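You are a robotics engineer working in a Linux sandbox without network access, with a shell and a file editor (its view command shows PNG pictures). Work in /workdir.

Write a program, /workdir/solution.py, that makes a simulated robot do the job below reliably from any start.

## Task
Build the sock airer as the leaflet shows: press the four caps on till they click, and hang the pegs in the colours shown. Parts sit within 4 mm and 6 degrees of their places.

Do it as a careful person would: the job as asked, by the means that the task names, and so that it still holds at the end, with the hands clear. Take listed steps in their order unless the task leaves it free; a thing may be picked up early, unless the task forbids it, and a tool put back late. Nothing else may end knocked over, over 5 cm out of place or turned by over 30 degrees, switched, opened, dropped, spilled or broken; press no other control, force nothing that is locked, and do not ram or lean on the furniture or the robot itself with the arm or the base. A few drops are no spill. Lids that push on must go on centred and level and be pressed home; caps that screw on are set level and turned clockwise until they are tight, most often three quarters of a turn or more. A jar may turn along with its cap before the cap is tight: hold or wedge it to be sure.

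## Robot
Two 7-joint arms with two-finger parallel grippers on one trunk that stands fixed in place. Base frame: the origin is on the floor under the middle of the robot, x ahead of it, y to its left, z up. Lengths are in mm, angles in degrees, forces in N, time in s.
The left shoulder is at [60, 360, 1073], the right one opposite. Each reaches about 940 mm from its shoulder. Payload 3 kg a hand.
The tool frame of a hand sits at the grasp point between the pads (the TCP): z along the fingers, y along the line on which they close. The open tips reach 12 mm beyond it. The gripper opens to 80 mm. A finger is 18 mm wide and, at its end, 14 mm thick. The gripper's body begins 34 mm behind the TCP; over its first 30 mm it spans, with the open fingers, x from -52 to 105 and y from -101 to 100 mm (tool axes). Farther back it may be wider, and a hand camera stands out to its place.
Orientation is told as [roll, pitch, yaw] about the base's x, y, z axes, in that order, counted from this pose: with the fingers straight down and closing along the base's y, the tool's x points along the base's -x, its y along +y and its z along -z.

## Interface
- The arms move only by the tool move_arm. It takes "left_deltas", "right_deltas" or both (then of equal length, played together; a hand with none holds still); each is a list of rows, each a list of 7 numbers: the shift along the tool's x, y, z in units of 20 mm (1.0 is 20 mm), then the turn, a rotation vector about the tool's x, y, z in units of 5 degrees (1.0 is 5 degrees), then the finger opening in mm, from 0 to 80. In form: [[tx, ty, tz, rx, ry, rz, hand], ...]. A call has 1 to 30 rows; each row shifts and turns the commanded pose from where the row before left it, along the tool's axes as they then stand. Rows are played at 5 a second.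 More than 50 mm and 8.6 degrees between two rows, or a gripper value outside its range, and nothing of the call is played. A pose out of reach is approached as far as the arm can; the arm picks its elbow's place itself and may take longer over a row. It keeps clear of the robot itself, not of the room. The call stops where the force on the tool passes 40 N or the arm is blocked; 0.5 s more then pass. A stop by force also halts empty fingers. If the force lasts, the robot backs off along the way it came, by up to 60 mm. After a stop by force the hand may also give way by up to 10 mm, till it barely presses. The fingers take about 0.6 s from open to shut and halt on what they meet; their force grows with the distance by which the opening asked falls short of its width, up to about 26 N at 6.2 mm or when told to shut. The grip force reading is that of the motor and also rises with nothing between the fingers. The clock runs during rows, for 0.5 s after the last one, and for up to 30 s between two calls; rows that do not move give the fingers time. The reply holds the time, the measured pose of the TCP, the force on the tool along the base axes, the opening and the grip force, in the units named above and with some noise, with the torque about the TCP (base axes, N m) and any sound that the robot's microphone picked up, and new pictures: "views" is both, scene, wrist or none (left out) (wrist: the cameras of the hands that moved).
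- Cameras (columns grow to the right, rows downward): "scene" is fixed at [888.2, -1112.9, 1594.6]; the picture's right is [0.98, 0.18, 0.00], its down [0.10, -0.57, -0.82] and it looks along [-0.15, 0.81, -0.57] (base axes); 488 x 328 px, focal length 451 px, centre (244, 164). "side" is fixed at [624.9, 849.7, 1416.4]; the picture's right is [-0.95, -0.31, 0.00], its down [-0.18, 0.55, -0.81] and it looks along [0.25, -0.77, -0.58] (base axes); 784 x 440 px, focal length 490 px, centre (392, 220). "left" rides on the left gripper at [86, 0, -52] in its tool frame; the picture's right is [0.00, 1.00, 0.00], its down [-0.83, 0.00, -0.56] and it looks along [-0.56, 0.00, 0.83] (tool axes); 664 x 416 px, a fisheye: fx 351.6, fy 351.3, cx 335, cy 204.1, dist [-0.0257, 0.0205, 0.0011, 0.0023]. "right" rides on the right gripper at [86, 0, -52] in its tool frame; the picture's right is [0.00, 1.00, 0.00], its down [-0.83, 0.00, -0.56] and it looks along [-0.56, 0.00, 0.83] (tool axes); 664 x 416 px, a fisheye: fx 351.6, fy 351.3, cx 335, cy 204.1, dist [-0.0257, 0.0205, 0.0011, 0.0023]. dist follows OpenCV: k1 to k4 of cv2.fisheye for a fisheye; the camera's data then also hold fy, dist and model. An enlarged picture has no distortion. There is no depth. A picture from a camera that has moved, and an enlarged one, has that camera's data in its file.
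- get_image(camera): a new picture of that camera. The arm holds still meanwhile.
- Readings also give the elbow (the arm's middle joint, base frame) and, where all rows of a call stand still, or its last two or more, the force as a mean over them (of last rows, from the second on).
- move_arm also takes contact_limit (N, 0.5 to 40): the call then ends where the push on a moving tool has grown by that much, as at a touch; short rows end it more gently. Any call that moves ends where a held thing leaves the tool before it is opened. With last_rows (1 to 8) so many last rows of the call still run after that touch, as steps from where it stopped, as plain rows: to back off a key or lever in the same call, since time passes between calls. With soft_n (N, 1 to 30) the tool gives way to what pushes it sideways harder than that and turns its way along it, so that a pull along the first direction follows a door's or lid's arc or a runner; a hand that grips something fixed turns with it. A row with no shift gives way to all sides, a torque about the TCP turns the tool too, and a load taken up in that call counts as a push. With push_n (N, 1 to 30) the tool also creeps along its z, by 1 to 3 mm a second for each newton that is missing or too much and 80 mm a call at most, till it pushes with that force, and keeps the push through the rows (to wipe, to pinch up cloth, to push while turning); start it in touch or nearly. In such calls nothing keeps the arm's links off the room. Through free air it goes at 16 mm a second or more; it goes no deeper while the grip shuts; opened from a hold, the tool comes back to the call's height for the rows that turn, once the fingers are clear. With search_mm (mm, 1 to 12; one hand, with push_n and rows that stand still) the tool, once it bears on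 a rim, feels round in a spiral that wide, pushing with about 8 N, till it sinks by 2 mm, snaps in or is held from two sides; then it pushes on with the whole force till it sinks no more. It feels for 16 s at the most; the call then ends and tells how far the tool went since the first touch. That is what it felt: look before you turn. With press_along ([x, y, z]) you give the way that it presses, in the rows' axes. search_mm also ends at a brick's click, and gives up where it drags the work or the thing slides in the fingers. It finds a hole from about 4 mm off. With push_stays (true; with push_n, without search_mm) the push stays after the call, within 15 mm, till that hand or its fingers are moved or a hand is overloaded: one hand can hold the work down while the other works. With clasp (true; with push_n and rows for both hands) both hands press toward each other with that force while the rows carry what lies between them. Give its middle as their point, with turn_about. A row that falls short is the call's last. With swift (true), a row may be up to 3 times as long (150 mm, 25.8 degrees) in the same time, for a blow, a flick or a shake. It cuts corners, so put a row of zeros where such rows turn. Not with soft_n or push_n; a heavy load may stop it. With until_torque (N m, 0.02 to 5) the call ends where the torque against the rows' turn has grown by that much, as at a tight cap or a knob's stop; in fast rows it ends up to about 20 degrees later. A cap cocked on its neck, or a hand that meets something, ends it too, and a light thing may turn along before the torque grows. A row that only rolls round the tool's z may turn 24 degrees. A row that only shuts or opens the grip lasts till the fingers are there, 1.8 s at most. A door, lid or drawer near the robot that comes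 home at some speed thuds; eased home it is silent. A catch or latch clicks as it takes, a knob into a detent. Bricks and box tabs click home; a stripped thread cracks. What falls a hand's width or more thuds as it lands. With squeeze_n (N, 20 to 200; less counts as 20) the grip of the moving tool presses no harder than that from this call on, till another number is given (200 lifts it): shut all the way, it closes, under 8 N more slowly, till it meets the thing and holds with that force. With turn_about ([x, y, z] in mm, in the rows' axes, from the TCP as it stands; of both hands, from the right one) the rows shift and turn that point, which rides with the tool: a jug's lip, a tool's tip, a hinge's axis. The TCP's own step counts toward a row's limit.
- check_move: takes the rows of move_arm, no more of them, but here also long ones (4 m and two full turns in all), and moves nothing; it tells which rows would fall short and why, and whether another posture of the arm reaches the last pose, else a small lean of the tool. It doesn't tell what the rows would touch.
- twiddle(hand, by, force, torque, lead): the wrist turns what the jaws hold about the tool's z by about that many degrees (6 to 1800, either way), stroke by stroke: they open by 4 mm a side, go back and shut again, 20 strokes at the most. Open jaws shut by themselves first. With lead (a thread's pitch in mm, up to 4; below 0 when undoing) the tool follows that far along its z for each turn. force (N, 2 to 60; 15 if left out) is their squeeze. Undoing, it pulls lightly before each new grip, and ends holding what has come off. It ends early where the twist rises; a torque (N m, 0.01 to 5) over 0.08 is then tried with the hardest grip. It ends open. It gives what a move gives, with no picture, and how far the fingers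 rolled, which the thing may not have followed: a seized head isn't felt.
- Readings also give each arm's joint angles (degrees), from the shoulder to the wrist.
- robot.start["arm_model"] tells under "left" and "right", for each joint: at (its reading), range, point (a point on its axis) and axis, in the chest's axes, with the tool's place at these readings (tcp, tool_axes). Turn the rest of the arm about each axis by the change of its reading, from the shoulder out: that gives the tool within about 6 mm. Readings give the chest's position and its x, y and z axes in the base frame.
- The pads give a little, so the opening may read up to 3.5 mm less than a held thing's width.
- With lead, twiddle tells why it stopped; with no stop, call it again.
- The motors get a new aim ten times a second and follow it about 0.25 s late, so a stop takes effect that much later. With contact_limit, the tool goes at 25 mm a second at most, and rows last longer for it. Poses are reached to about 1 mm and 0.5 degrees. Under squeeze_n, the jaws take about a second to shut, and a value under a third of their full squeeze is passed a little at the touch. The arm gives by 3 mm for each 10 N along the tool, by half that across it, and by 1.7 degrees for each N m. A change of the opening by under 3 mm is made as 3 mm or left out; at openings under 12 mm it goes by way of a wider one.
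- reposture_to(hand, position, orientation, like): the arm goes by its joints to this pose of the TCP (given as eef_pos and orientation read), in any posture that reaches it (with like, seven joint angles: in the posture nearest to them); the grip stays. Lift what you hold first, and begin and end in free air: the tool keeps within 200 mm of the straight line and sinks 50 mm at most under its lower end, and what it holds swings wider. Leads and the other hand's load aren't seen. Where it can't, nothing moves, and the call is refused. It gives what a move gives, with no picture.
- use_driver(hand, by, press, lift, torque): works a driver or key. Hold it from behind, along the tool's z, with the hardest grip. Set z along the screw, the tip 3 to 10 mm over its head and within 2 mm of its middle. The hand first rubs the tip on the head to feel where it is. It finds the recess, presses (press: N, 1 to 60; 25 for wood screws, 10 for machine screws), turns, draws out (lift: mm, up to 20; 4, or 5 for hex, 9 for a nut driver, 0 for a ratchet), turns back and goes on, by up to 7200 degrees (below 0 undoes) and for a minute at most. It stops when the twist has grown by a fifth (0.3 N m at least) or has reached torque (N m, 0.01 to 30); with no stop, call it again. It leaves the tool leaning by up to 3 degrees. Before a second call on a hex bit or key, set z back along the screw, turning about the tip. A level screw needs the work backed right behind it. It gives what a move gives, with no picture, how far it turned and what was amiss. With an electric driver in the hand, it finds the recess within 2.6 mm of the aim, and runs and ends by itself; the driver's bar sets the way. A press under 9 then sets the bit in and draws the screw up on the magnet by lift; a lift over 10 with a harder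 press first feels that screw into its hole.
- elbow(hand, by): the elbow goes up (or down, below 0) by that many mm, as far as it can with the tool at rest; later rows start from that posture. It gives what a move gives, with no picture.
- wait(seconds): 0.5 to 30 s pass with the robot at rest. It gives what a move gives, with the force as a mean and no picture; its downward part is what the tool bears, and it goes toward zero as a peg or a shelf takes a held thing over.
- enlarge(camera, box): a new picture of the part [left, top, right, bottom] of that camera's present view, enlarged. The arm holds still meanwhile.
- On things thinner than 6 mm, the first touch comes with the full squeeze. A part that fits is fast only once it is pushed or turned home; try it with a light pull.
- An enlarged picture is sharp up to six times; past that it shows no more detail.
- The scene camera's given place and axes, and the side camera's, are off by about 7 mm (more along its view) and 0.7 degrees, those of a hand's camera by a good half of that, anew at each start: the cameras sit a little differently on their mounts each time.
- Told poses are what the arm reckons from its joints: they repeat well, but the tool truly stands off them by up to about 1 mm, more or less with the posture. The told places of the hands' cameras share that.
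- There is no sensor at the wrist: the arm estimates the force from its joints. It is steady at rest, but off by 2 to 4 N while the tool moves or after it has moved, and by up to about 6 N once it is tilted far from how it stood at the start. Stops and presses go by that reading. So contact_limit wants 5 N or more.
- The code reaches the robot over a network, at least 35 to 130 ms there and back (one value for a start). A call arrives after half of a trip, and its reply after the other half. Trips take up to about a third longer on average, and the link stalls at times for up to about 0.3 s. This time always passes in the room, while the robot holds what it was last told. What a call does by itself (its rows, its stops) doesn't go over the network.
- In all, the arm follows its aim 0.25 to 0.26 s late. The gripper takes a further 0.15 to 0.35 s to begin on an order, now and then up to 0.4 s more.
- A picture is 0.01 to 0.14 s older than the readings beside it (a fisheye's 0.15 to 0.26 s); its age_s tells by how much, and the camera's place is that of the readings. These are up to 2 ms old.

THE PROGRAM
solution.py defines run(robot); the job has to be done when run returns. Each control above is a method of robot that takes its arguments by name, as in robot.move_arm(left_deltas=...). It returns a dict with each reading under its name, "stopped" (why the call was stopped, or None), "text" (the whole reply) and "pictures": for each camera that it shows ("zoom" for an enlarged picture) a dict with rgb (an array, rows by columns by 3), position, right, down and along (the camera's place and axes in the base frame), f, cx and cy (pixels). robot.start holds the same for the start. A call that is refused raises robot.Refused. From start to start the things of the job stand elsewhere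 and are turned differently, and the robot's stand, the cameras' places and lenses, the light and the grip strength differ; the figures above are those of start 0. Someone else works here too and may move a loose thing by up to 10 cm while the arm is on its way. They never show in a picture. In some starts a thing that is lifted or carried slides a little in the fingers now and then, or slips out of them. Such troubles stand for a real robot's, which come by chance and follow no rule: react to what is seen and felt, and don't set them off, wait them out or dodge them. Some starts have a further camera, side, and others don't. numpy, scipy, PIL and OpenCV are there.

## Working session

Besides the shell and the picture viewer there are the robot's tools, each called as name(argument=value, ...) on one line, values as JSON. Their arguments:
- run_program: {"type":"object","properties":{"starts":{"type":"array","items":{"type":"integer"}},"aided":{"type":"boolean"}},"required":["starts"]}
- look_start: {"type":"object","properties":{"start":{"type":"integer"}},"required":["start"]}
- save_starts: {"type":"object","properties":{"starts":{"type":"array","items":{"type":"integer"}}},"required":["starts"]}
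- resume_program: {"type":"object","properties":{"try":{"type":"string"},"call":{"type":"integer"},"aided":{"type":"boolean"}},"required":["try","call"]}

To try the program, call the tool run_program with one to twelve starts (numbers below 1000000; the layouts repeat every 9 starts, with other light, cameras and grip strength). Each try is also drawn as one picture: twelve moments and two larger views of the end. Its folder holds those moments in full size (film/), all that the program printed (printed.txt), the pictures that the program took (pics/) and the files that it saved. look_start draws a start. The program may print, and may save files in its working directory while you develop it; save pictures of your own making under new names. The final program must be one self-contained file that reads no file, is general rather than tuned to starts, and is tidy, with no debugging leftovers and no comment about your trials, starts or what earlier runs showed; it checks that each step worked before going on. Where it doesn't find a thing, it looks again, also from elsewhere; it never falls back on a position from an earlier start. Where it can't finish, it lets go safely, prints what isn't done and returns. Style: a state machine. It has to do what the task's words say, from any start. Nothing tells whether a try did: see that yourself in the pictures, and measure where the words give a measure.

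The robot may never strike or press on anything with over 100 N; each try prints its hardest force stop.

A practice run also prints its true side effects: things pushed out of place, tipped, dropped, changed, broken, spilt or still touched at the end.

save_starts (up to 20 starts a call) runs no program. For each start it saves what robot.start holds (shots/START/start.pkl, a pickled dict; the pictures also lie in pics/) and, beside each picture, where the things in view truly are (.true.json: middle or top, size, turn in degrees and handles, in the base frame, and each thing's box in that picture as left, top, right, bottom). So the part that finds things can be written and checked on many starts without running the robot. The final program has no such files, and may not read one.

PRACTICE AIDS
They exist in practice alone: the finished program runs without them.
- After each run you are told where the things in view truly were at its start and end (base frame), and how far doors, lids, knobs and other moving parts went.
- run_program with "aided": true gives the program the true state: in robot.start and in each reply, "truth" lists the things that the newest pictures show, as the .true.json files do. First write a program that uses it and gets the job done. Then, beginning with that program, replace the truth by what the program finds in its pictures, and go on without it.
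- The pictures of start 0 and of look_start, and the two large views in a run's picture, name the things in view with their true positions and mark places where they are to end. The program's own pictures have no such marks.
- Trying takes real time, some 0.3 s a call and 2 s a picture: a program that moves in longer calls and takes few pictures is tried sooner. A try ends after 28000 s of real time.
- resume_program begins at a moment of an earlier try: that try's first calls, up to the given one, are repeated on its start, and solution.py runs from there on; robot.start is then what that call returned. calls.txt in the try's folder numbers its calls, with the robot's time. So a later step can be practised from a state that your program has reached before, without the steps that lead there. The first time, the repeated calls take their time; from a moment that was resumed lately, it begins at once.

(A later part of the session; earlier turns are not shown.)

```bash
cd /workdir/src; cat h_planning.py
```

```text
# --------------------------------------------------------------------------
# Choosing grasps, ways and viewpoints
# --------------------------------------------------------------------------

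TIP_GAP = 1.8        # between the finger tips and what a part rests on
BACKED_OFF = pose_of(-45 * UP)      # the hand comes and goes along its fingers
LIFT = {"leg": 35.0, "rail": 30.0, "bar": 30.0, "cap": 30.0, "peg": 42.0}
SINK = {"leg": SOCKET_TOP - TRAY_FLOOR, "rail": LEG_LENGTH - LEG_SHOULDER, "bar": LEG_LENGTH - LEG_SHOULDER - SLAT,
        "cap": LEG_LENGTH - LEG_SHOULDER - 2 * SLAT, "peg": PEG_NECK}
HOVER = 16.0         # a part is lined up this far above the mouth of its seat
HOOK_GAP = 8.0       # between the fingers and the rim that they are to draw
SPANNER_BITE = 61.0  # how far the open fingers turn astride a bar before they bear on it
AIRER_BULK = [box((-90, 90), (-145, 145), (0, 225))]
JAW_SLACKS = ((12, 0), (6, 4), (3, 10))      # how much wider than a part the fingers open, and at what cost
UNFIT = -1e3


def tip_reach(lean):
    """How high the TCP must be above a surface when the fingers lean by that much."""
    return TIP * abs(np.cos(np.radians(lean))) + FINGER_HALF * abs(np.sin(np.radians(lean))) + TIP_GAP


@dataclass
class Grasp:
    pose: np.ndarray     # the tool in the part's frame
    cost: float
    width: float = None  # of the part there, if that is not its full width


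def leaning(lean, camera_high=True):
    """Tool axes that come down from the +x side, closing along y."""
    return hand_axes(0, lean) if camera_high else hand_axes(180, -lean)


def slat_grasps(leans, offsets):
    return [Grasp(pose_of((offset, 0, tip_reach(lean) - SLAT / 2), hand_axes(0, lean)),
                  0.008 * lean ** 2 + 0.1 * abs(offset) + 2.0 * (lean < 0))
            for lean, offset in itertools.product(leans, offsets)]


def side_grasps(radius, leans, heights):
    """Grasps across a leg or shank; the lean counts from its axis."""
    return [Grasp(pose_of((tip_reach(90 - lean) - radius, 0, height), leaning(lean, camera_high)),
                  0.04 * abs(height - 85) + 0.03 * abs(lean - 65) + camera_high + 5.0 * (abs(height - 85) > 30))
            for lean, height, camera_high in itertools.product(leans, heights, (False, True))]


def knob_grasps(bottom, top):
    """Grasps on a cap or a peg's head, which may stand, lie or be upside down."""
    grasps = []
    for lean, camera_high in itertools.product((0, 10, 20, 30, 40, 50, 60, 90, 120, 135, 180), (True, False)):
        out = tip_reach(90 - lean) - 10 if 45 <= lean <= 135 else 0
        height = bottom + tip_reach(lean) if lean < 90 else top - tip_reach(lean) if lean > 90 else (bottom + top) / 2
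        steep = min(lean, 180 - lean)
        if camera_high or steep:
            grasps.append(Grasp(pose_of((out, 0, height), leaning(lean, camera_high)),
                                0.002 * steep ** 2 + 2.0 * (not camera_high)))
    return grasps


NEAR_MIDDLE = slat_grasps((-30, -15, 0, 10, 20, 30, 40), (-25, 0, 25))
GRASPS = {
    "leg": (side_grasps(8, (50, 55, 65, 75, 90, 100, 110, 120), (60, 75, 85, 100))
            + side_grasps(8, (70, 90, 110), (12, 35, 130, 162))),
    "rail": NEAR_MIDDLE + slat_grasps((-15, 0, 20), (-55, 55)),
    "bar": NEAR_MIDDLE + slat_grasps((-15, 0, 20), (-120, -100, -60, 60, 100, 120)),
    "cap": knob_grasps(1.2, CAP_HEIGHT), "peg": knob_grasps(PEG_NECK, PEG_LENGTH)}

# More grasps for parts in awkward places; they only serve to lay a part down elsewhere.
SPARE_GRASPS = {
    "leg": side_grasps(8, (37, 45, 130, 140), (35, 60, 85, 110, 135, 160)),
    "rail": slat_grasps((-45, 50), (-50, -25, 0, 25, 50)), "bar": slat_grasps((-45, 50), (-90, -45, 0, 45, 90)),
    "cap": [Grasp(pose_of(CAP_HEIGHT / 2 * UP, turn(X, 90)) @ grasp.pose, grasp.cost + 2)
            for grasp in side_grasps(10, (40, 60, 90, 120, 140), (0,))],
    "peg": [Grasp(grasp.pose, grasp.cost, 11.8) for grasp in side_grasps(6, (38, 50, 70, 90, 110, 130, 142), (20, 38, 54))]}
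SKEWS = (0, 25, -25, 50, -50)       # jaws that shut askew turn a lying part into line


def is_lying(kind, pose):
    return kind in ("rail", "bar") or abs(pose[2, 2]) < 0.7


def twists(kind, pose):
    """The turns of a part about itself that change nothing, and leave a way in for the grasps."""
    up = pose[2, :3]
    if kind in ("rail", "bar"):
        return np.array([pose_of(axes=turn(X, heading((up[2], -up[1]))) @ turn(UP, angle)) for angle in (0, 180)])
    angles = (heading(up),) if is_lying(kind, pose) else range(0, 360, 90 if kind == "leg" else 15)
    return np.array([pose_of(axes=turn(UP, angle)) for angle in angles])


def spread(tools, points):
    return points @ tools[..., :3, :3].swapaxes(-1, -2) + tools[..., None, :3, 3]


def ball_room(centres, radii, obstacles):
    """The least gap between any of the balls and the obstacles or the table."""
    return (np.minimum(obstacles.distance(centres), centres[..., 2] - TABLE) - radii).min(-1)


def hand_balls(opening, held=None):
    """The hand and what it holds, with some air round the palm."""
    items = [finger_balls(opening), PALM_BALLS + (0, 0, 0, 3)]
    return np.vstack(items if held is None else items + [balls(held, 0)])


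def hand_room(tools, opening, obstacles, held=None):
    bulk = hand_balls(opening, held)
    return ball_room(spread(tools, bulk[:, :3]), bulk[:, 3], obstacles)


def arm_room(arm, joints, obstacles):
    return ball_room(arm.kinematics.arm_balls(joints), arm.kinematics.link_balls[:, 3] + 5, obstacles)


def rate(arm, tools, opening, obstacles, rise, roomy=0.0):
    """Marks for working at these tool poses (UNFIT where the arm cannot), and the postures there.

    The hand has to get there from above, both straight down and along its fingers.
    """
    tools = np.asarray(tools)
    marks, postures = np.full(len(tools), UNFIT), np.zeros((len(tools), 7))
    wrists = spread(tools, np.array([[0, 0, -210.0]]))[:, 0]
    keep = np.flatnonzero((np.linalg.norm(wrists - arm.kinematics.shoulder, axis=1) < 790) & (tools[:, 2, 2] < 0.05))
    keep = keep[hand_room(tools[keep], opening, obstacles) > roomy - 0.5]
    back, room = tools @ BACKED_OFF, np.full(len(tools), np.inf)
    stages = [raised(tools, 6), (raised(tools, 6) + back) / 2, back]
    for stage in stages + [raised(poses, by) for by in (30, 65, 100, 135, 170) for poses in (tools, back)]:
        room[keep] = np.minimum(room[keep], hand_room(stage[keep], opening, obstacles))
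        keep = keep[room[keep] > 0.3]
    if len(keep):
        joints, margins = arm.kinematics.solve(tools[keep])
        for stage in (raised(tools, rise), back):
            margins = np.minimum(margins, arm.kinematics.solve(stage[keep], joints, 12)[1])
        elbow_room = arm_room(arm, joints, obstacles)       # the arm may settle in a posture a little unlike this
        room = np.minimum(room[keep], elbow_room)
        quality = (4 * np.sqrt(np.clip(margins, 0, 16)) + 6 * np.sqrt(np.clip(room, 0, 7))
                   - 0.2 * np.clip(35 - elbow_room, 0, 35))
        marks[keep], postures[keep] = np.where((margins > 0) & (room > 0.3), quality, UNFIT), joints
    return marks, postures


def seconds_between(a, b):
    """Roughly how long the arm needs between postures, in seconds."""
    return (np.abs(a - b) / (40, 40, 60, 40, 70, 50, 45)).max(-1)


@dataclass
class Holds:
    """The ways of one arm to hold a part at one pose, by grasp and twist."""
    grasps: list
    twists: np.ndarray
    marks: np.ndarray
    postures: np.ndarray
    openings: np.ndarray
    span: float          # the least opening at which the fingers pass the part

    def best(self):
        return self.marks.max(1)

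    @property
    def costs(self):
        return np.array([grasp.cost for grasp in self.grasps])


def holds_at(arm, kind, pose, grasps, obstacles, rise, skew=0):
    grips = np.array([grasp.pose for grasp in grasps])[:, None]
    tools = pose @ twists(kind, pose) @ grips
    tools[..., :3, :3] = turn(UP, skew) @ tools[..., :3, :3]
    in_line, size = tools @ inverse(grips), tools.shape[:2]
    width = (SHAPES[kind].width + 2 * FINGER_HALF * abs(np.sin(np.radians(skew)))) / np.cos(np.radians(skew))
    marks, postures, openings = np.full(size, UNFIT), np.zeros((*size, 7)), np.zeros(size)
    for slack, cost in JAW_SLACKS:
        if marks.max() < 27:
            tried, tried_postures = rate(arm, tools.reshape(-1, 4, 4), width + slack, obstacles, rise)
            better = tried.reshape(size) - cost > marks
            marks[better], postures[better] = tried[better.ravel()] - cost, tried_postures[better.ravel()]
            openings[better] = width + slack
    if skew:
        marks[obstacles.distance(spread(in_line, SHAPES[kind].core)).min(-1) < 4] = UNFIT
    return Holds(grasps, inverse(pose) @ in_line, marks, postures, openings, width)


@dataclass
class Transfer:
    """A part's way from where it lies to its seat (with a job) or to a spot on the table."""
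    mark: float
    arm: Arm
    part: Part
    grasp: Grasp
    first_twist: np.ndarray
    last_twist: np.ndarray
    first_opening: float
    last_opening: float
    span: float
    job: Job = None
    spot: np.ndarray = None
    origin: np.ndarray = None

    @property
    def pick(self):
        return self.part.pose @ self.first_twist @ self.grasp.pose


def best_transfer(arm, part, first, last, costs):
    """The best grasp that suits both ends, or None."""
    marks = first.marks[:, :, None] + last.marks[:, None, :] - np.asarray(costs)[:, None, None]
    marks -= seconds_between(first.postures[:, :, None], last.postures[:, None, :])
    marks -= 0.5 * seconds_between(first.postures, arm.joints)[:, :, None]
    g, a, b = np.unravel_index(np.argmax(marks), marks.shape)
    if marks[g, a, b] < UNFIT / 2:
        return None
    return Transfer(marks[g, a, b], arm, part, first.grasps[g], first.twists[g, a], last.twists[g, b],
                    first.openings[g, a], last.openings[g, b], first.span)


def suits_seat(kind, grasp):
    """A slat has to be held near its middle, and a leg so that the camera sees its socket."""
    if kind == "leg":
        return 0 < place(inverse(grasp.pose), -25 * UP)[0] < 80 and 55 < grasp.pose[2, 3] < 105
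    return abs(grasp.pose[0, 3]) < 30


def seat_costs(kind, grasps):
    return [grasp.cost if suits_seat(kind, grasp) else 1e4 for grasp in grasps]


@dataclass
class Haul:
    """A way to slide the base along the table: the tool in its frame, before and while it bears on it."""
    clear: np.ndarray
    bearing: np.ndarray
    opening: float = 80.0
    shuts: bool = False
    arm: Arm = None
    site: np.ndarray = None


def rim_hauls(way):
    """The open fingers draw the bare base by the inside of a rim."""
    side = 90 * round(heading(way) / 90)
    reach = np.abs(direction(side)[:2]) @ TRAY_HALF - 3 - HOOK_GAP - FINGER_HALF
    tools = [flat_pose(0, 0, 0, side) @ pose_of((reach, 0, TRAY_FLOOR + tip_reach(lean) + 0.5), axes)
             for lean in (0, 10, 20, 30) for axes in (hand_axes(0, lean), hand_axes(180, -lean))]
    return [Haul(tool, shifted(tool, (HOOK_GAP + 2) * direction(side))) for tool in tools]


def rail_hauls(way):
    """The hand pushes the airer sideways by the rear rail, which it holds down so that nothing tips."""
    rail = (0, -np.sign(way[1]) * SOCKET_Y, TRAY_FLOOR + LEG_SHOULDER + SLAT / 2 + 9)
    tools = [pose_of(rail, hand_axes(yaw, lean)) for yaw in (0, 180) for lean in (0, 12, -12)]
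    return [Haul(tool, tool, 44.0, shuts=True) for tool in tools]


def spanner_hauls(angle):
    """The open fingers turn the airer by a bar, as a spanner would."""
    bite, height = np.sign(angle) * SPANNER_BITE, TRAY_FLOOR + LEG_SHOULDER + 1.5 * SLAT + 3
    return [Haul(*(pose_of((x, 0, height), hand_axes(yaw + share * bite)) for share in (0.65, 1)))
            for x in ROWS.values() for yaw in (90, -90)]


def top(transfers):
    return max(filter(None, transfers), key=lambda transfer: transfer.mark, default=None)


class Planner:
    def __init__(self, scene, arms):
        self.scene, self.arms = scene, arms

    def picks(self, arm, part, grasps, skew=0, more=()):
        obstacles = Boxes(self.scene.boxes(part) + list(more))
        return holds_at(arm, part.kind, part.pose, grasps, obstacles, LIFT[part.kind], skew)

    def seats(self, arm, job, base=None):
        obstacles = Boxes(self.scene.boxes() if base is None else [])
        return holds_at(arm, job.kind, self.scene.goal(job, base), GRASPS[job.kind], obstacles,
                        SINK[job.kind] + HOVER)

    def direct(self, job, parts):
        """The best way to bring one of these parts straight to the job's seat."""
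        grasps, found = GRASPS[job.kind], []
        for arm in self.arms:
            last = self.seats(arm, job)
            if last.best().max() > UNFIT:
                found += [best_transfer(arm, part, self.picks(arm, part, grasps), last, seat_costs(job.kind, grasps))
                          for part in parts]
        transfer = top(found)
        if transfer:
            transfer.job = job
        return transfer

    def roomiest_opening(self, transfer):
        """The opening that keeps the fingers farthest from both the part and its neighbours."""
        obstacles, rooms = Boxes(self.scene.boxes(transfer.part)), {}
        for slack in (3, 6, 9, 12):
            fingers = finger_balls(transfer.span + slack)
            room = (obstacles.distance(place(transfer.pick, fingers[:, :3])) - fingers[:, 3]).min()
            rooms[transfer.span + slack] = min(slack / 2, room)
        opening = max(rooms, key=rooms.get)
        if rooms[opening] < -0.5:
            raise Trouble(f"there is no room for the fingers beside the {transfer.part.kind}")
        return opening

    def lift_for(self, part):
        """How far the part has to be lifted to come clear of what it lies on or in."""
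        obstacles, rises = Boxes(self.scene.boxes(part)), np.arange(LIFT[part.kind], 130, 15)
        clear = [not part.askew or obstacles.distance(part.skin + rise * UP).min() > 10 for rise in rises]
        return rises[np.argmax(clear)]

    def spots(self, part, resting, obstacles, near):
        """Free places on the table for a part, the roomy and near ones first."""
        yaws = (0,) if part.kind in ("cap", "peg") and abs(resting[2, 2]) > 0.9 else range(0, 360, 30)
        yaws = [yaw for yaw in yaws if yaw < 180 or part.kind not in ("rail", "bar")]
        places = grid(np.arange(630, 880, 35), np.arange(-595, 600, 35), yaws)
        poses = np.array([flat_pose(x, y, TABLE, yaw) @ resting for x, y, yaw in places])
        skins = spread(poses, part.shape.skin[:: 1 + len(part.shape.skin) // 40])
        room = np.minimum(self.scene.ground[cells_of(skins)].min(1), obstacles.distance(skins).min(1))
        costs = np.linalg.norm(places[:, :2] - near[:2], axis=1) / 80 - np.minimum(room, 45) / 6
        order = [k for k in np.argsort(costs) if room[k] > 14]
        return poses[order], costs[order]

    def relay(self, job, parts, keep_out=(), base=None):
        """The best way to lay one of these parts down where it can be taken on to the job's seat."""
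        kind = job.kind
        onward = {arm: self.seats(arm, job, base).best() - seat_costs(kind, GRASPS[kind]) for arm in self.arms}
        attempts = [(GRASPS[kind], 0)] + [(GRASPS[kind] + SPARE_GRASPS[kind], skew) for skew in SKEWS]
        for grasps, skew in attempts:
            firsts = [(arm, part, self.picks(arm, part, grasps, skew))
                      for arm in self.arms for part in parts if not skew or is_lying(kind, part.pose)]
            firsts.sort(key=lambda item: -(item[2].best() - item[2].costs).max())
            for (arm, part, first), resting in itertools.product(firsts[:3], LAID_DOWN[kind]):
                obstacles = Boxes(self.scene.boxes(part) + list(keep_out))
                transfer = self.by_way_of(arm, part, first, resting, obstacles, onward)
                if transfer:
                    return transfer
        return None

    def best_at_spots(self, arm, kind, spots, grasps, marks, obstacles):
        """For each spot, the best total of the arm's better grasps, which come with these marks."""
        turns = twists(kind, spots[0])
        turns, grips = turns[:: 1 + len(turns) // 8, None], np.array([grasp.pose for grasp in grasps])
        opening = SHAPES[kind].width + 12
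        possible = hand_room(spots[0] @ turns @ grips, opening, Boxes([])).max(0) > 0
        chosen = [g for g in np.argsort(-marks) if marks[g] > UNFIT / 2 and possible[g]][:8]
        if not chosen:
            return np.full(len(spots), UNFIT)
        tools = spots[:, None, None] @ turns @ grips[chosen]
        there, _ = rate(arm, tools.reshape(-1, 4, 4), opening, obstacles, LIFT[kind])
        return (there.reshape(tools.shape[:3]) + marks[chosen]).max((1, 2))

    def by_way_of(self, arm, part, first, resting, obstacles, onward):
        kind, marks = part.kind, first.best() - first.costs
        if marks.max() < UNFIT / 2:
            return None
        spots, spot_costs = self.spots(part, resting, obstacles, part.centre)
        totals = np.full(len(spots), UNFIT)
        perfect = marks.max() + max(later.max() for later in onward.values()) + 60
        for start in range(0, min(len(spots), 600), 50):
            batch = slice(start, start + 50)
            totals[batch] = self.best_at_spots(arm, kind, spots[batch], first.grasps, marks, obstacles)
            if totals[batch].max() > UNFIT / 2:
                totals[batch] += np.max([self.best_at_spots(other, kind, spots[batch], GRASPS[kind], later, obstacles)
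                                         for other, later in onward.items()], axis=0)
            if totals.max() > perfect - 2 - start / 25:
                break
        if not len(spots) or totals.max() < UNFIT / 2:
            return None
        spot = spots[np.argmax(totals - spot_costs)]
        last = holds_at(arm, kind, spot, first.grasps, obstacles, LIFT[kind])
        transfer = best_transfer(arm, part, first, last, first.costs)
        if transfer:
            transfer.spot = spot
        return transfer

    def viewpoint(self, point, distance, arms, hiding, yaws=range(0, 360, 30)):
        """An arm and a pose from which its camera sees the point from about that far."""
        obstacles, choices = Boxes(self.scene.boxes()), []
        angles = grid(yaws, (-15, 0, 15, 30), (1, 1.3, 1.7))
        for arm in arms:
            aims = [arm.mount[:3, 3] + share * distance * unit(arm.mount[:3, 2] + 0.1 * X) for share in angles[:, 2]]
            tools = np.array([pose_of(point, hand_axes(yaw, lean)) @ pose_of(-aim)
                              for (yaw, lean, _), aim in zip(angles, aims)])
            marks, postures = rate(arm, tools, arm.opening, obstacles, 0, roomy=12)
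            marks -= seconds_between(postures, arm.joints) + 12 * angles[:, 2] + 4 * arm.parked
            for k in np.argsort(-marks)[:12]:
                hidden = Boxes(hiding).hide(place(tools[k], arm.mount[:3, 3]), point + ring(10, 0, count=6)).mean()
                choices.append((marks[k] - 40 * hidden, arm, tools[k]))
        mark, arm, tool = max(choices, key=lambda choice: choice[0])
        if mark < UNFIT / 2:
            raise Trouble("there is no place to look from")
        return arm, tool

    def route(self, arm, target):
        """A clear way for the hand, with what it holds, to the target."""
        kinematics, obstacles = arm.kinematics, Boxes(self.scene.boxes(arm.load))
        held = place(arm.hold, arm.load.shape.skin) if arm.load else None
        (posture, _), end_margins = kinematics.solve([target, arm.pose], [kinematics.first_guess(target[None])[0], arm.joints])
        count = int(np.clip(seconds_between(arm.joints, posture) * 8, 6, 40))
        shares = np.linspace(0, 1, count)
        postures = arm.joints + shares[:, None] * (posture - arm.joints)
        curve = kinematics.links(postures)[-1] @ kinematics.tool
        curve = np.array([between(arm.pose @ inverse(curve[0]) @ pose, target @ inverse(curve[-1]) @ pose, share)
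                          for pose, share in zip(curve, shares)])

        def room(poses):
            return hand_room(np.array(poses), arm.opening, obstacles, held)

        def free_rises(pose):
            rises = np.arange(0, 250, 10)
            rooms = room([raised(pose, rise) for rise in rises])
            free = np.minimum.accumulate(rooms) > min(rooms[0] - 0.5, 3)
            return [rise for rise, ok in zip(rises, free) if ok and rise in (0, 30, 60, 100, 160, 240)]

        end_rooms = room([arm.pose, target])
        ways = grid(free_rises(arm.pose), free_rises(target), (0, 40, 90, 160), (0, 70, 150))
        for wanted in (28, 14):
            for first, last, hump, draw_in in sorted(ways, key=lambda way: way @ (1, 1, 0.8, 2.5)):
                way, bulge = curve.copy(), 4 * shares * (1 - shares)
                way[:, 2, 3] += first + (last - first) * shares + hump * bulge
                way[:, 0, 3] -= draw_in * bulge
                from_ends = np.linalg.norm(way[:, None, :3, 3] - [arm.pose[:3, 3], target[:3, 3]], axis=2)
                if np.any(room(way) < np.minimum(wanted, (end_rooms - 1 + 0.2 * from_ends).min(1))):
                    continue
                joints, margins = kinematics.solve(way, postures, 10)
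                if margins.min() > min(end_margins[1], 0) - 3 and arm_room(arm, joints[1:], obstacles).min() > 0:
                    return [*way, target]
        raise Trouble(f"there is no clear way for the {arm.name} arm")

    def laying_aside(self, parts, keep_out, base):
        for part in parts:
            job = next(job for job in self.scene.jobs if part in self.scene.parts_for(job))
            transfer = self.relay(job, [part], keep_out, base)
            if transfer:
                return transfer
        return None

    def clearing(self, site):
        """The transfer that takes a part out of the base's way to the site, or None if the way is free."""
        half = np.r_[TRAY_HALF + 12, 20]
        sweep = [(raised(between(self.scene.base.pose, site, share), 20), half) for share in np.linspace(0, 1, 6)]
        in_the_way = [part for part in self.scene.loose if Boxes(sweep).distance(part.skin).min() < 0]
        in_the_way.sort(key=lambda part: part.kind == "bar")
        transfer = self.laying_aside(in_the_way, sweep + placed_boxes(site, AIRER_BULK), site)
        if in_the_way and not transfer:
            raise Trouble("the base's way cannot be cleared")
        return transfer

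    def unwedging(self):
        """The transfer that lays aside a cap which the built airer would shut in, or None."""
        base = self.scene.base.pose
        bulk = placed_boxes(base, AIRER_BULK)
        shut_in = [part for part in self.scene.loose if part.kind == "cap"
                   and max(self.picks(arm, part, GRASPS["cap"], more=bulk).marks.max() for arm in self.arms) < 24]
        return self.laying_aside(shut_in, bulk, base)

    def haul(self, site):
        """The next haul on the base's way to the site, or None; the airer is shifted only when it stands square."""
        scene, base = self.scene, self.scene.base.pose
        way, yaw = (site - base)[:3, 3] @ base[:3, :3], heading(base[:3, 0])
        if not scene.fitted:
            hauls = rim_hauls(way)
        elif abs(way[1]) > 25 and abs(yaw) < 8:
            hauls, site = rail_hauls(way), pose_of(site[:3, 3], base[:3, :3])
        else:
            site = site if np.linalg.norm(way) < 40 else pose_of(base[:3, 3])
            hauls = spanner_hauls(wrapped(heading(site[:3, 0]) - yaw))
        choices = []
        for arm, haul in itertools.product(self.arms, hauls):
            first, postures = rate(arm, [base @ haul.clear], haul.opening, Boxes(scene.boxes()), 60)
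            last, _ = rate(arm, [site @ haul.clear], haul.opening, Boxes(scene.boxes(*scene.airer)), 60)
            mark = first[0] + last[0] - seconds_between(postures[0], arm.joints)
            for share in np.linspace(0, 1, 5):
                if mark > UNFIT / 2:
                    postures, margins = arm.kinematics.solve([between(base, site, share) @ haul.bearing], postures, 12)
                    mark += UNFIT * (margins[0] < 0)
            choices.append((mark, replace(haul, arm=arm, site=site)))
        mark, haul = max(choices, key=lambda choice: choice[0])
        return haul if mark > UNFIT / 2 else None
```

```bash
cd /workdir/src; cat i_builder.py
```

```text
# --------------------------------------------------------------------------
# The state machine
# --------------------------------------------------------------------------

SITE = flat_pose(688, 3, TABLE, 0)        # with the base here, the arms reach every seat
LOOKOUTS = ((630, 310, 1030, 15), (660, 180, 1060, -15))
ASIDE = ((0, 0), (40, -150), (40, 150), (90, 40))
SEATED = {"leg": (2, 2, 0.5, 1.5, 1.5, 1), "rail": (3, 3, 1, 0.1, 1, 1.5), "bar": (3, 3, 1, 0.1, 1, 1.5),
          "cap": (1.5, 1.5, 3, 1, 1, 0.01), "peg": (1.5, 1.5, 3, 2, 2, 0.01)}
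PLAY = {"leg": (4, 4, 0.01, 1, 1, 1), "rail": (4, 4, 0.01, 0.01, 0.01, 2), "bar": (4, 4, 0.01, 0.01, 0.01, 2)}
HOPS = (0, 2.5, -2.5, 5, -5)      # tries at a seat, along the line of sight, where the camera is least sure
MOST_VIEWS = 11
MOST_SETBACKS = 8        # in a row, with no part fitted in between
MOST_DETOURS = 16        # likewise: moves of parts or of the base that fit nothing


class State(Enum):
    LOOK_ROUND = auto()
    READ_LEAFLET = auto()
    TAKE_STOCK = auto()
    LOOK_CLOSER = auto()
    CHOOSE = auto()
    MOVE_BASE = auto()
    SIGHT_SEAT = auto()
    REACH = auto()
    GRASP = auto()
    LAY_DOWN = auto()
    ALIGN = auto()
    INSERT = auto()
    PRESS = auto()
    RELEASE = auto()
    VERIFY = auto()
    TAMP = auto()
    RECOVER = auto()
    GIVE_UP = auto()
    INSPECT = auto()
    FINISH = auto()
    DONE = auto()


class Builder:
    """Each state is the method of the same name, which gives the next state."""

    def __init__(self, robot):
        self.robot = robot
        self.arms = [Arm(robot, "right"), Arm(robot, "left")]
        self.scene = Scene()
        self.planner = Planner(self.scene, self.arms)
        self.views, self.stale = [], True
        self.transfer = self.haul = self.failed = None
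        self.setbacks = self.detours = self.searches = self.tries = 0

    def run(self, state=State.LOOK_ROUND):
        while state is not State.DONE:
            try:
                state = getattr(self, state.name.lower())()
            except (Trouble, self.robot.Refused) as trouble:
                print(f"Setback in {state.name}: {trouble}")
                self.setbacks, self.failed = self.setbacks + 1, state
                state = State.RECOVER if self.setbacks < MOST_SETBACKS else State.GIVE_UP

    def travel(self, arm, target, opening=None):
        for other in self.arms:
            if other is not arm:
                self.park(other)
        arm.go(*self.planner.route(arm, target), rest=2, opening=opening)

    def park(self, arm):
        if not arm.parked:
            arm.go(*self.planner.route(arm, arm.parking))

    def go_to_lookout(self, arm, lookout, opening):
        (x, y, z, lean), (dx, dy) = lookout, ASIDE[self.searches % len(ASIDE)]
        self.travel(arm, pose_of((x + dx, arm.side * (y + dy), z), hand_axes(0, lean)), opening)

    # ---- finding out how things stand

    def look_round(self):
        self.views = self.views if self.searches else []
        for arm in self.arms:
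            self.go_to_lookout(arm, LOOKOUTS[0], 80)
            if not arm.calibrated:
                arm.calibrate()
            down = arm.look()
            arm.table_tone = down.table_tone = commonest_tone(down)
            self.go_to_lookout(arm, LOOKOUTS[1], 80)
            self.views += [down, arm.look()]
        return State.TAKE_STOCK if self.scene.jobs else State.READ_LEAFLET

    def read_leaflet(self):
        for arm, view in zip(self.arms[::-1], self.views[::-2]):
            for window in plan_windows(view):
                self.go_to_lookout(arm, LOOKOUTS[1], 80)
                colours = read_plan(arm.enlarge(window))
                if colours:
                    print("Pegs from left to right:", colours)
                    self.scene.jobs = leaflet_jobs(colours)
                    return State.TAKE_STOCK
        self.searches += 1
        raise Trouble("the leaflet's plan is not to be seen")

    def take_stock(self):
        self.searches += 1
        self.views = self.views[-MOST_VIEWS:]
        missing = self.scene.take_stock(self.views)
        if missing:
            print("Not seen yet:", ", ".join(f"{colour} {kind}" for kind, colour in missing))
        has_clue = self.scene.clue is not None
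        if self.searches == 1 and (has_clue or missing and self.scene.fitted):
            return State.LOOK_CLOSER
        if missing and self.searches < len(ASIDE) and not any(part.askew for part in self.scene.loose):
            return State.LOOK_CLOSER if has_clue and self.searches % 2 else State.LOOK_ROUND
        self.stale, self.searches = False, 0
        return State.CHOOSE

    def look_closer(self):
        """Looks from three sides at where a missing part seems to be, or else into the tray."""
        point = self.scene.base.centre if self.scene.clue is None else self.scene.clue
        for yaws in ((60, 90, 120), (-30, 0, 30), (-60, -90, -120)):
            self.views.append(self.look_at(point, 230, self.arms, None, yaws))
        return State.TAKE_STOCK

    def choose(self):
        if self.stale:
            return State.LOOK_ROUND
        scene = self.scene
        job = scene.next_job
        if job is None:
            return State.INSPECT
        self.detours += 1
        if self.detours > MOST_DETOURS + self.setbacks:
            return State.GIVE_UP
        if not scene.fitted:
            off_site = np.abs(scene.base.pose - SITE)[:2, 3].max() > 14 or apart(scene.base.pose, SITE)[1] > 6
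            self.transfer = self.planner.clearing(SITE) if off_site else self.planner.unwedging()
            if self.transfer:
                return State.REACH
            if off_site:
                return self.haul_toward(SITE)
        fallen = [part for part in scene.loose if part.askew]
        self.transfer = self.planner.laying_aside(fallen, [], None)
        if self.transfer:
            return State.REACH
        parts = [part for part in scene.parts_for(job) if not part.askew]
        if not parts:
            self.setbacks += 2       # each search for it has been thorough
            raise Trouble(f"there is no part for the {job.name}")
        self.transfer = self.planner.direct(job, parts) or self.planner.relay(job, parts)
        if not self.transfer:
            raise Trouble(f"no hand can fetch the {job.name}")
        return State.SIGHT_SEAT if self.transfer.job and job.kind in ("leg", "rail", "bar") else State.REACH

    def haul_toward(self, site):
        self.haul = self.planner.haul(site)
        if not self.haul:
            raise Trouble("no hand can move the base")
        return State.MOVE_BASE

    def find_base(self, view, reach, pivot=None):
        base = self.scene.base
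        fit = fit_shape([(view, base.shape)], base.colour, base.pose, FLAT, reach, pivot=pivot,
                        blockers=self.scene.boxes(base))
        if not fit.good(0.45):
            raise Trouble("the base is not where it was")
        self.scene.move_base(fit.pose)

    def move_base(self):
        haul, base = self.haul, self.scene.base
        arm = haul.arm
        self.travel(arm, raised(base.pose @ haul.clear, 80), haul.opening)
        self.find_base(arm.look(), 7)
        arm.go(raised(base.pose @ haul.clear, 25))
        if arm.feel(base.pose @ haul.clear)["stopped"]:
            raise Trouble("the fingers met something over the base")
        if haul.shuts:
            arm.grip(0)
        way = [between(base.pose, haul.site, share) @ haul.bearing for share in np.linspace(0, 1, 31)]
        stopped = arm.follow(way, step=10, turning=4)["stopped"]
        reached = arm.pose @ inverse(haul.bearing)
        self.scene.move_base(flat_pose(*reached[:2, 3], TABLE, heading(reached[:3, 0])))
        if haul.shuts:
            arm.grip(haul.opening)
        arm.go(base.pose @ haul.clear, raised(base.pose @ haul.clear, 80), step=16, rest=2)
        if stopped:
            raise Trouble("the base does not slide")
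        self.find_base(arm.look(), 16)
        return State.CHOOSE

    def find_fitted(self, job, view, pivot):
        """Sees where a part that is already on really stands, round that point."""
        part = job.part
        fit = fit_shape([(view, part.shape)], part.colour, part.pose, PLAY[part.kind], 6, pivot=pivot,
                        blockers=self.scene.boxes(part))
        if not fit.good(0.45):
            raise Trouble(f"the {job.name} is not where it was")
        part.pose = fit.pose

    def look_at(self, point, distance, arms, part, yaws=range(0, 360, 30)):
        arm, tool = self.planner.viewpoint(point, distance, arms, self.scene.boxes(part), yaws)
        self.travel(arm, tool)
        return arm.look()

    def sight_seat(self):
        """A leg or slat in the hand spoils the view of its seat, so that is looked at first."""
        job, arms = self.transfer.job, [self.transfer.arm]
        if job.kind == "leg":
            mouth = place(self.scene.goal(job), SINK["leg"] * UP)
            self.find_base(self.look_at(mouth, 150, arms, self.scene.base), 6, mouth)
        for support in job.on:
            pin = self.scene.pin(job, support.part)
            self.find_fitted(support, self.look_at(pin, 150, arms, support.part), pin)
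        return State.REACH

    # ---- fetching a part

    def reach(self):
        transfer, scene = self.transfer, self.scene
        arm, part = transfer.arm, transfer.part
        self.travel(arm, transfer.pick @ BACKED_OFF, transfer.first_opening)
        view = arm.look()
        fit = refit_closely(part, view, scene.boxes(part))
        if not fit.good(0.5 if self.setbacks or part.askew else 0.7):
            raise Trouble(f"the {part.kind} is not where it was")
        shift, angle = apart(part.pose, fit.pose)
        part.pose = fit.pose
        if shift > 12 or angle > 15:
            return State.CHOOSE
        fingers = place(transfer.pick, finger_balls(transfer.first_opening)[:, :3])
        for other in scene.loose:
            if other is not part and Boxes(other.boxes).distance(fingers).min() < 10:
                fit = refit(other, view, 4, scene.boxes(other))
                other.pose = fit.pose if fit.good(0.7, 60) else other.pose
        transfer.first_opening = self.planner.roomiest_opening(transfer)
        return State.GRASP

    def grasp(self):
        transfer = self.transfer
        arm, part = transfer.arm, transfer.part
        for aside in (0, 1.3, -1.3):
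            pick = transfer.pick @ pose_of(aside * Y)
            arm.go(pick @ pose_of(-25 * UP), step=14, rest=2, opening=transfer.first_opening)
            arm.settle(pick @ pose_of(-25 * UP))
            stopped = arm.feel(pick)["stopped"]
            if not stopped:
                arm.settle(pick)
                break
            if "blocked" in stopped:
                raise Trouble(f"the {arm.name} arm met something on its way to the {part.kind}")
            if part.askew and apart(arm.pose, pick)[0] < 4:
                break
        else:
            raise Trouble(f"the fingers met something beside the {part.kind}")
        arm.grip(0)
        if not arm.holds(transfer.grasp.width or part.shape.width):
            raise Trouble(f"the fingers missed the {part.kind}")
        transfer.origin = part.pose = part.pose @ transfer.first_twist
        arm.load, arm.hold, arm.span = part, pose_of(aside * Y) @ inverse(arm.pose) @ part.pose, arm.opening
        arm.go(raised(arm.pose, self.planner.lift_for(part)), step=14)
        self.tries = 0
        return State.ALIGN if transfer.job else State.LAY_DOWN

    def lay_down(self):
        transfer = self.transfer
        arm, part = transfer.arm, transfer.part
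        down = transfer.spot @ transfer.last_twist @ inverse(arm.hold)
        self.travel(arm, raised(down, LIFT[part.kind]))
        arm.feel(raised(down, -0.5))
        arrived = apart(arm.pose, down)[0] < 3
        self.let_go(arm, transfer.last_opening)
        may_roll = part.kind in ("cap", "peg") and transfer.spot[2, 2] < 0.9
        self.stale |= part.askew or may_roll or not arrived
        part.pose, part.askew = transfer.spot, False
        return State.CHOOSE

    def let_go(self, arm, opening):
        arm.load = None
        arm.grip(opening)
        arm.go(arm.pose @ BACKED_OFF, step=14, rest=2)

    # ---- fitting it

    def seat_pose(self, height=0.0):
        """The tool's pose with the held part that high above its seat."""
        transfer = self.transfer
        return raised(self.scene.goal(transfer.job) @ transfer.last_twist @ inverse(transfer.arm.hold), height)

    def find_support(self, view):
        job, base = self.transfer.job, self.scene.base
        seat = self.scene.goal(job)[:3, 3]
        if job.kind == "leg":
            # This view is too flat to tell how far off the socket is, so it counts sideways only.
            before, side = base.pose, self.transfer.arm.pose[:3, 1]
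            self.find_base(view, 6, seat)
            self.scene.move_base(shifted(before, side * (side @ (self.scene.goal(job)[:3, 3] - seat))))
        elif job.kind in ("cap", "peg"):
            self.find_fitted(job.on[0], view, np.r_[seat[:2], job.on[0].part.centre[2]])

    def align(self):
        arm, part = self.transfer.arm, self.transfer.part
        hover = SINK[part.kind] + HOVER
        self.travel(arm, self.seat_pose(hover))
        for _ in range(3):
            view = arm.look()
            arm.find_load(view, self.scene.boxes(part))
            self.find_support(view)
            shift, angle = apart(arm.pose, self.seat_pose(hover))
            if shift < 2.5 and angle < 2:
                return State.INSERT
            arm.go(self.seat_pose(hover), step=8, rest=2)
        raise Trouble(f"the {part.kind} cannot be lined up")

    def insert(self):
        arm, part = self.transfer.arm, self.transfer.part
        seat = shifted(self.seat_pose(), HOPS[self.tries] * np.cross(arm.pose[:3, 1], UP))
        mouth = raised(seat, SINK[part.kind] + 5)
        arm.clicked = False
        arm.go(mouth, step=8)
        arm.settle(mouth)
        for limit in (12, 12, 16):
            arm.feel(raised(seat, -1), limit, step=3)
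            short = arm.pose[2, 3] - seat[2, 3]
            if short < (6 if part.kind == "cap" else 2.5):
                return State.PRESS if part.kind == "cap" else State.RELEASE
            seat[:2, 3] = arm.pose[:2, 3]       # a chamfer may have led the part aside
        self.tries += 1
        arm.go(raised(seat, SINK[part.kind] + HOVER), step=8, rest=2)
        if self.tries == len(HOPS):
            raise Trouble(f"the {part.kind} does not go in")
        return State.ALIGN

    def press(self):
        self.transfer.arm.press((13, 22))
        return State.RELEASE

    def release(self):
        transfer = self.transfer
        self.scene.forget(transfer.part)
        transfer.job.part = transfer.part
        transfer.part.pose = self.scene.goal(transfer.job)
        self.let_go(transfer.arm, transfer.last_opening)
        return State.VERIFY

    def is_seated(self, job, view):
        part, goal = job.part, self.scene.goal(job)
        fit = fit_shape([(view, part.shape)], part.colour, goal, SEATED[part.kind], 5, goal[:3, :3],
                        blockers=self.scene.boxes(part))
        offset = (fit.pose - goal)[:3, 3] * (1, 1, 0.6)      # heights are less well seen from above
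        return fit.good(0.45, 12) and np.linalg.norm(offset) < 5 and apart(fit.pose, goal)[1] < 4

    def confirm(self, job, view):
        """Checks that the job's part is in its place: in this view or, in doubt, from above."""
        part = job.part
        if not self.is_seated(job, view):
            top = place(part.pose, part.shape.corners[:, 2].max() * UP)
            if not self.is_seated(job, self.look_at(top, max(130, part.shape.corners[:, 0].max() * 1.5), self.arms, part)):
                job.part, job.done = None, False
                raise Trouble(f"the {job.name} is not in its place")

    def verify(self):
        job, arm = self.transfer.job, self.transfer.arm
        self.confirm(job, arm.look())
        if job.kind == "cap" and not arm.clicked:
            return State.TAMP
        job.done, self.setbacks, self.detours = True, 0, 0
        print("Fitted the", job.name)
        return State.CHOOSE

    def tamp(self):
        """Presses on a cap that has not clicked with the tips of the shut fingers."""
        arm, cap = self.transfer.arm, self.transfer.part
        if apart(arm.pose, self.seat_pose() @ BACKED_OFF)[0] > 10:
            self.travel(arm, self.seat_pose() @ BACKED_OFF)
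        axes = arm.pose[:3, :3]
        edge = (FINGER_HALF * np.clip(-axes[2, 0] / 0.05, -1, 1), 0, TIP)
        touch = pose_of(place(cap.pose, CAP_HEIGHT * UP), axes) @ pose_of(np.negative(edge))
        arm.grip(0)
        arm.go(raised(touch, 10), step=10)
        arm.settle(raised(touch, 8))
        arm.press((20, 30))
        arm.go(raised(touch, 10), step=10)
        arm.go(self.seat_pose() @ BACKED_OFF, step=14, rest=4, opening=self.transfer.last_opening)
        if not arm.clicked:
            self.transfer.job.part = None
            raise Trouble("the cap does not click")
        return State.VERIFY

    # ---- setbacks, and the end

    def recover(self):
        transfer = self.transfer
        if transfer and transfer.arm.load:
            arm = transfer.arm
            if not arm.still_holds():
                if transfer.job and apart(arm.pose, self.seat_pose())[0] < SINK[transfer.job.kind] + HOVER + 10:
                    return State.RELEASE
            elif self.failed is not State.LAY_DOWN:
                self.stale = True
                transfer.job, transfer.spot = None, transfer.origin
                transfer.last_twist, transfer.last_opening = np.eye(4), transfer.first_opening
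                return State.LAY_DOWN
        self.stale = True
        for arm in self.arms:
            self.get_clear(arm)
        if transfer:
            self.scene.forget(transfer.part)
        self.transfer = None
        return State.CHOOSE

    def get_clear(self, arm):
        """Sets down what the hand still holds, and draws it back from whatever it is close to."""
        if arm.load and arm.still_holds():
            arm.follow([raised(arm.pose, TABLE - arm.load.skin[:, 2].min())], contact_limit=6, step=5)
        arm.load = None
        if arm.asked == 0:
            arm.grip(arm.opening + 12)
        if hand_room(arm.pose, arm.opening, Boxes(self.scene.boxes())) < 10:
            arm.follow([arm.pose @ BACKED_OFF], step=14)

    def give_up(self):
        """The other caps and pegs can still go on if one of them cannot; all else ends the job."""
        job = self.scene.next_job
        if not job or job.kind not in ("cap", "peg"):
            return State.FINISH
        print("Giving up on the", job.name)
        job.given_up, self.setbacks, self.detours = True, 0, 0
        return State.RECOVER

    def inspect(self):
        """Looks the finished airer over, and closely at any part that seems amiss."""
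        scene = self.scene
        arm, tool = self.planner.viewpoint(place(scene.base.pose, 200 * UP), 230, self.arms, [], (0, 180))
        self.travel(arm, tool, 80)
        view = arm.look()
        for job in scene.jobs:
            if job.done and job.kind in ("cap", "peg"):
                self.confirm(job, view)
        return State.FINISH

    def finish(self):
        for step, arm in itertools.product((self.get_clear, self.park), self.arms):
            try:
                step(arm)
            except (Trouble, self.robot.Refused) as trouble:
                print("While clearing the hands:", trouble)
        undone = [job.name for job in self.scene.jobs if not job.done] if self.scene.jobs else ["whole airer"]
        print("Not done: " + ", ".join(undone) if undone else "The airer is built.")
        return State.DONE


def run(robot):
    Builder(robot).run()
```

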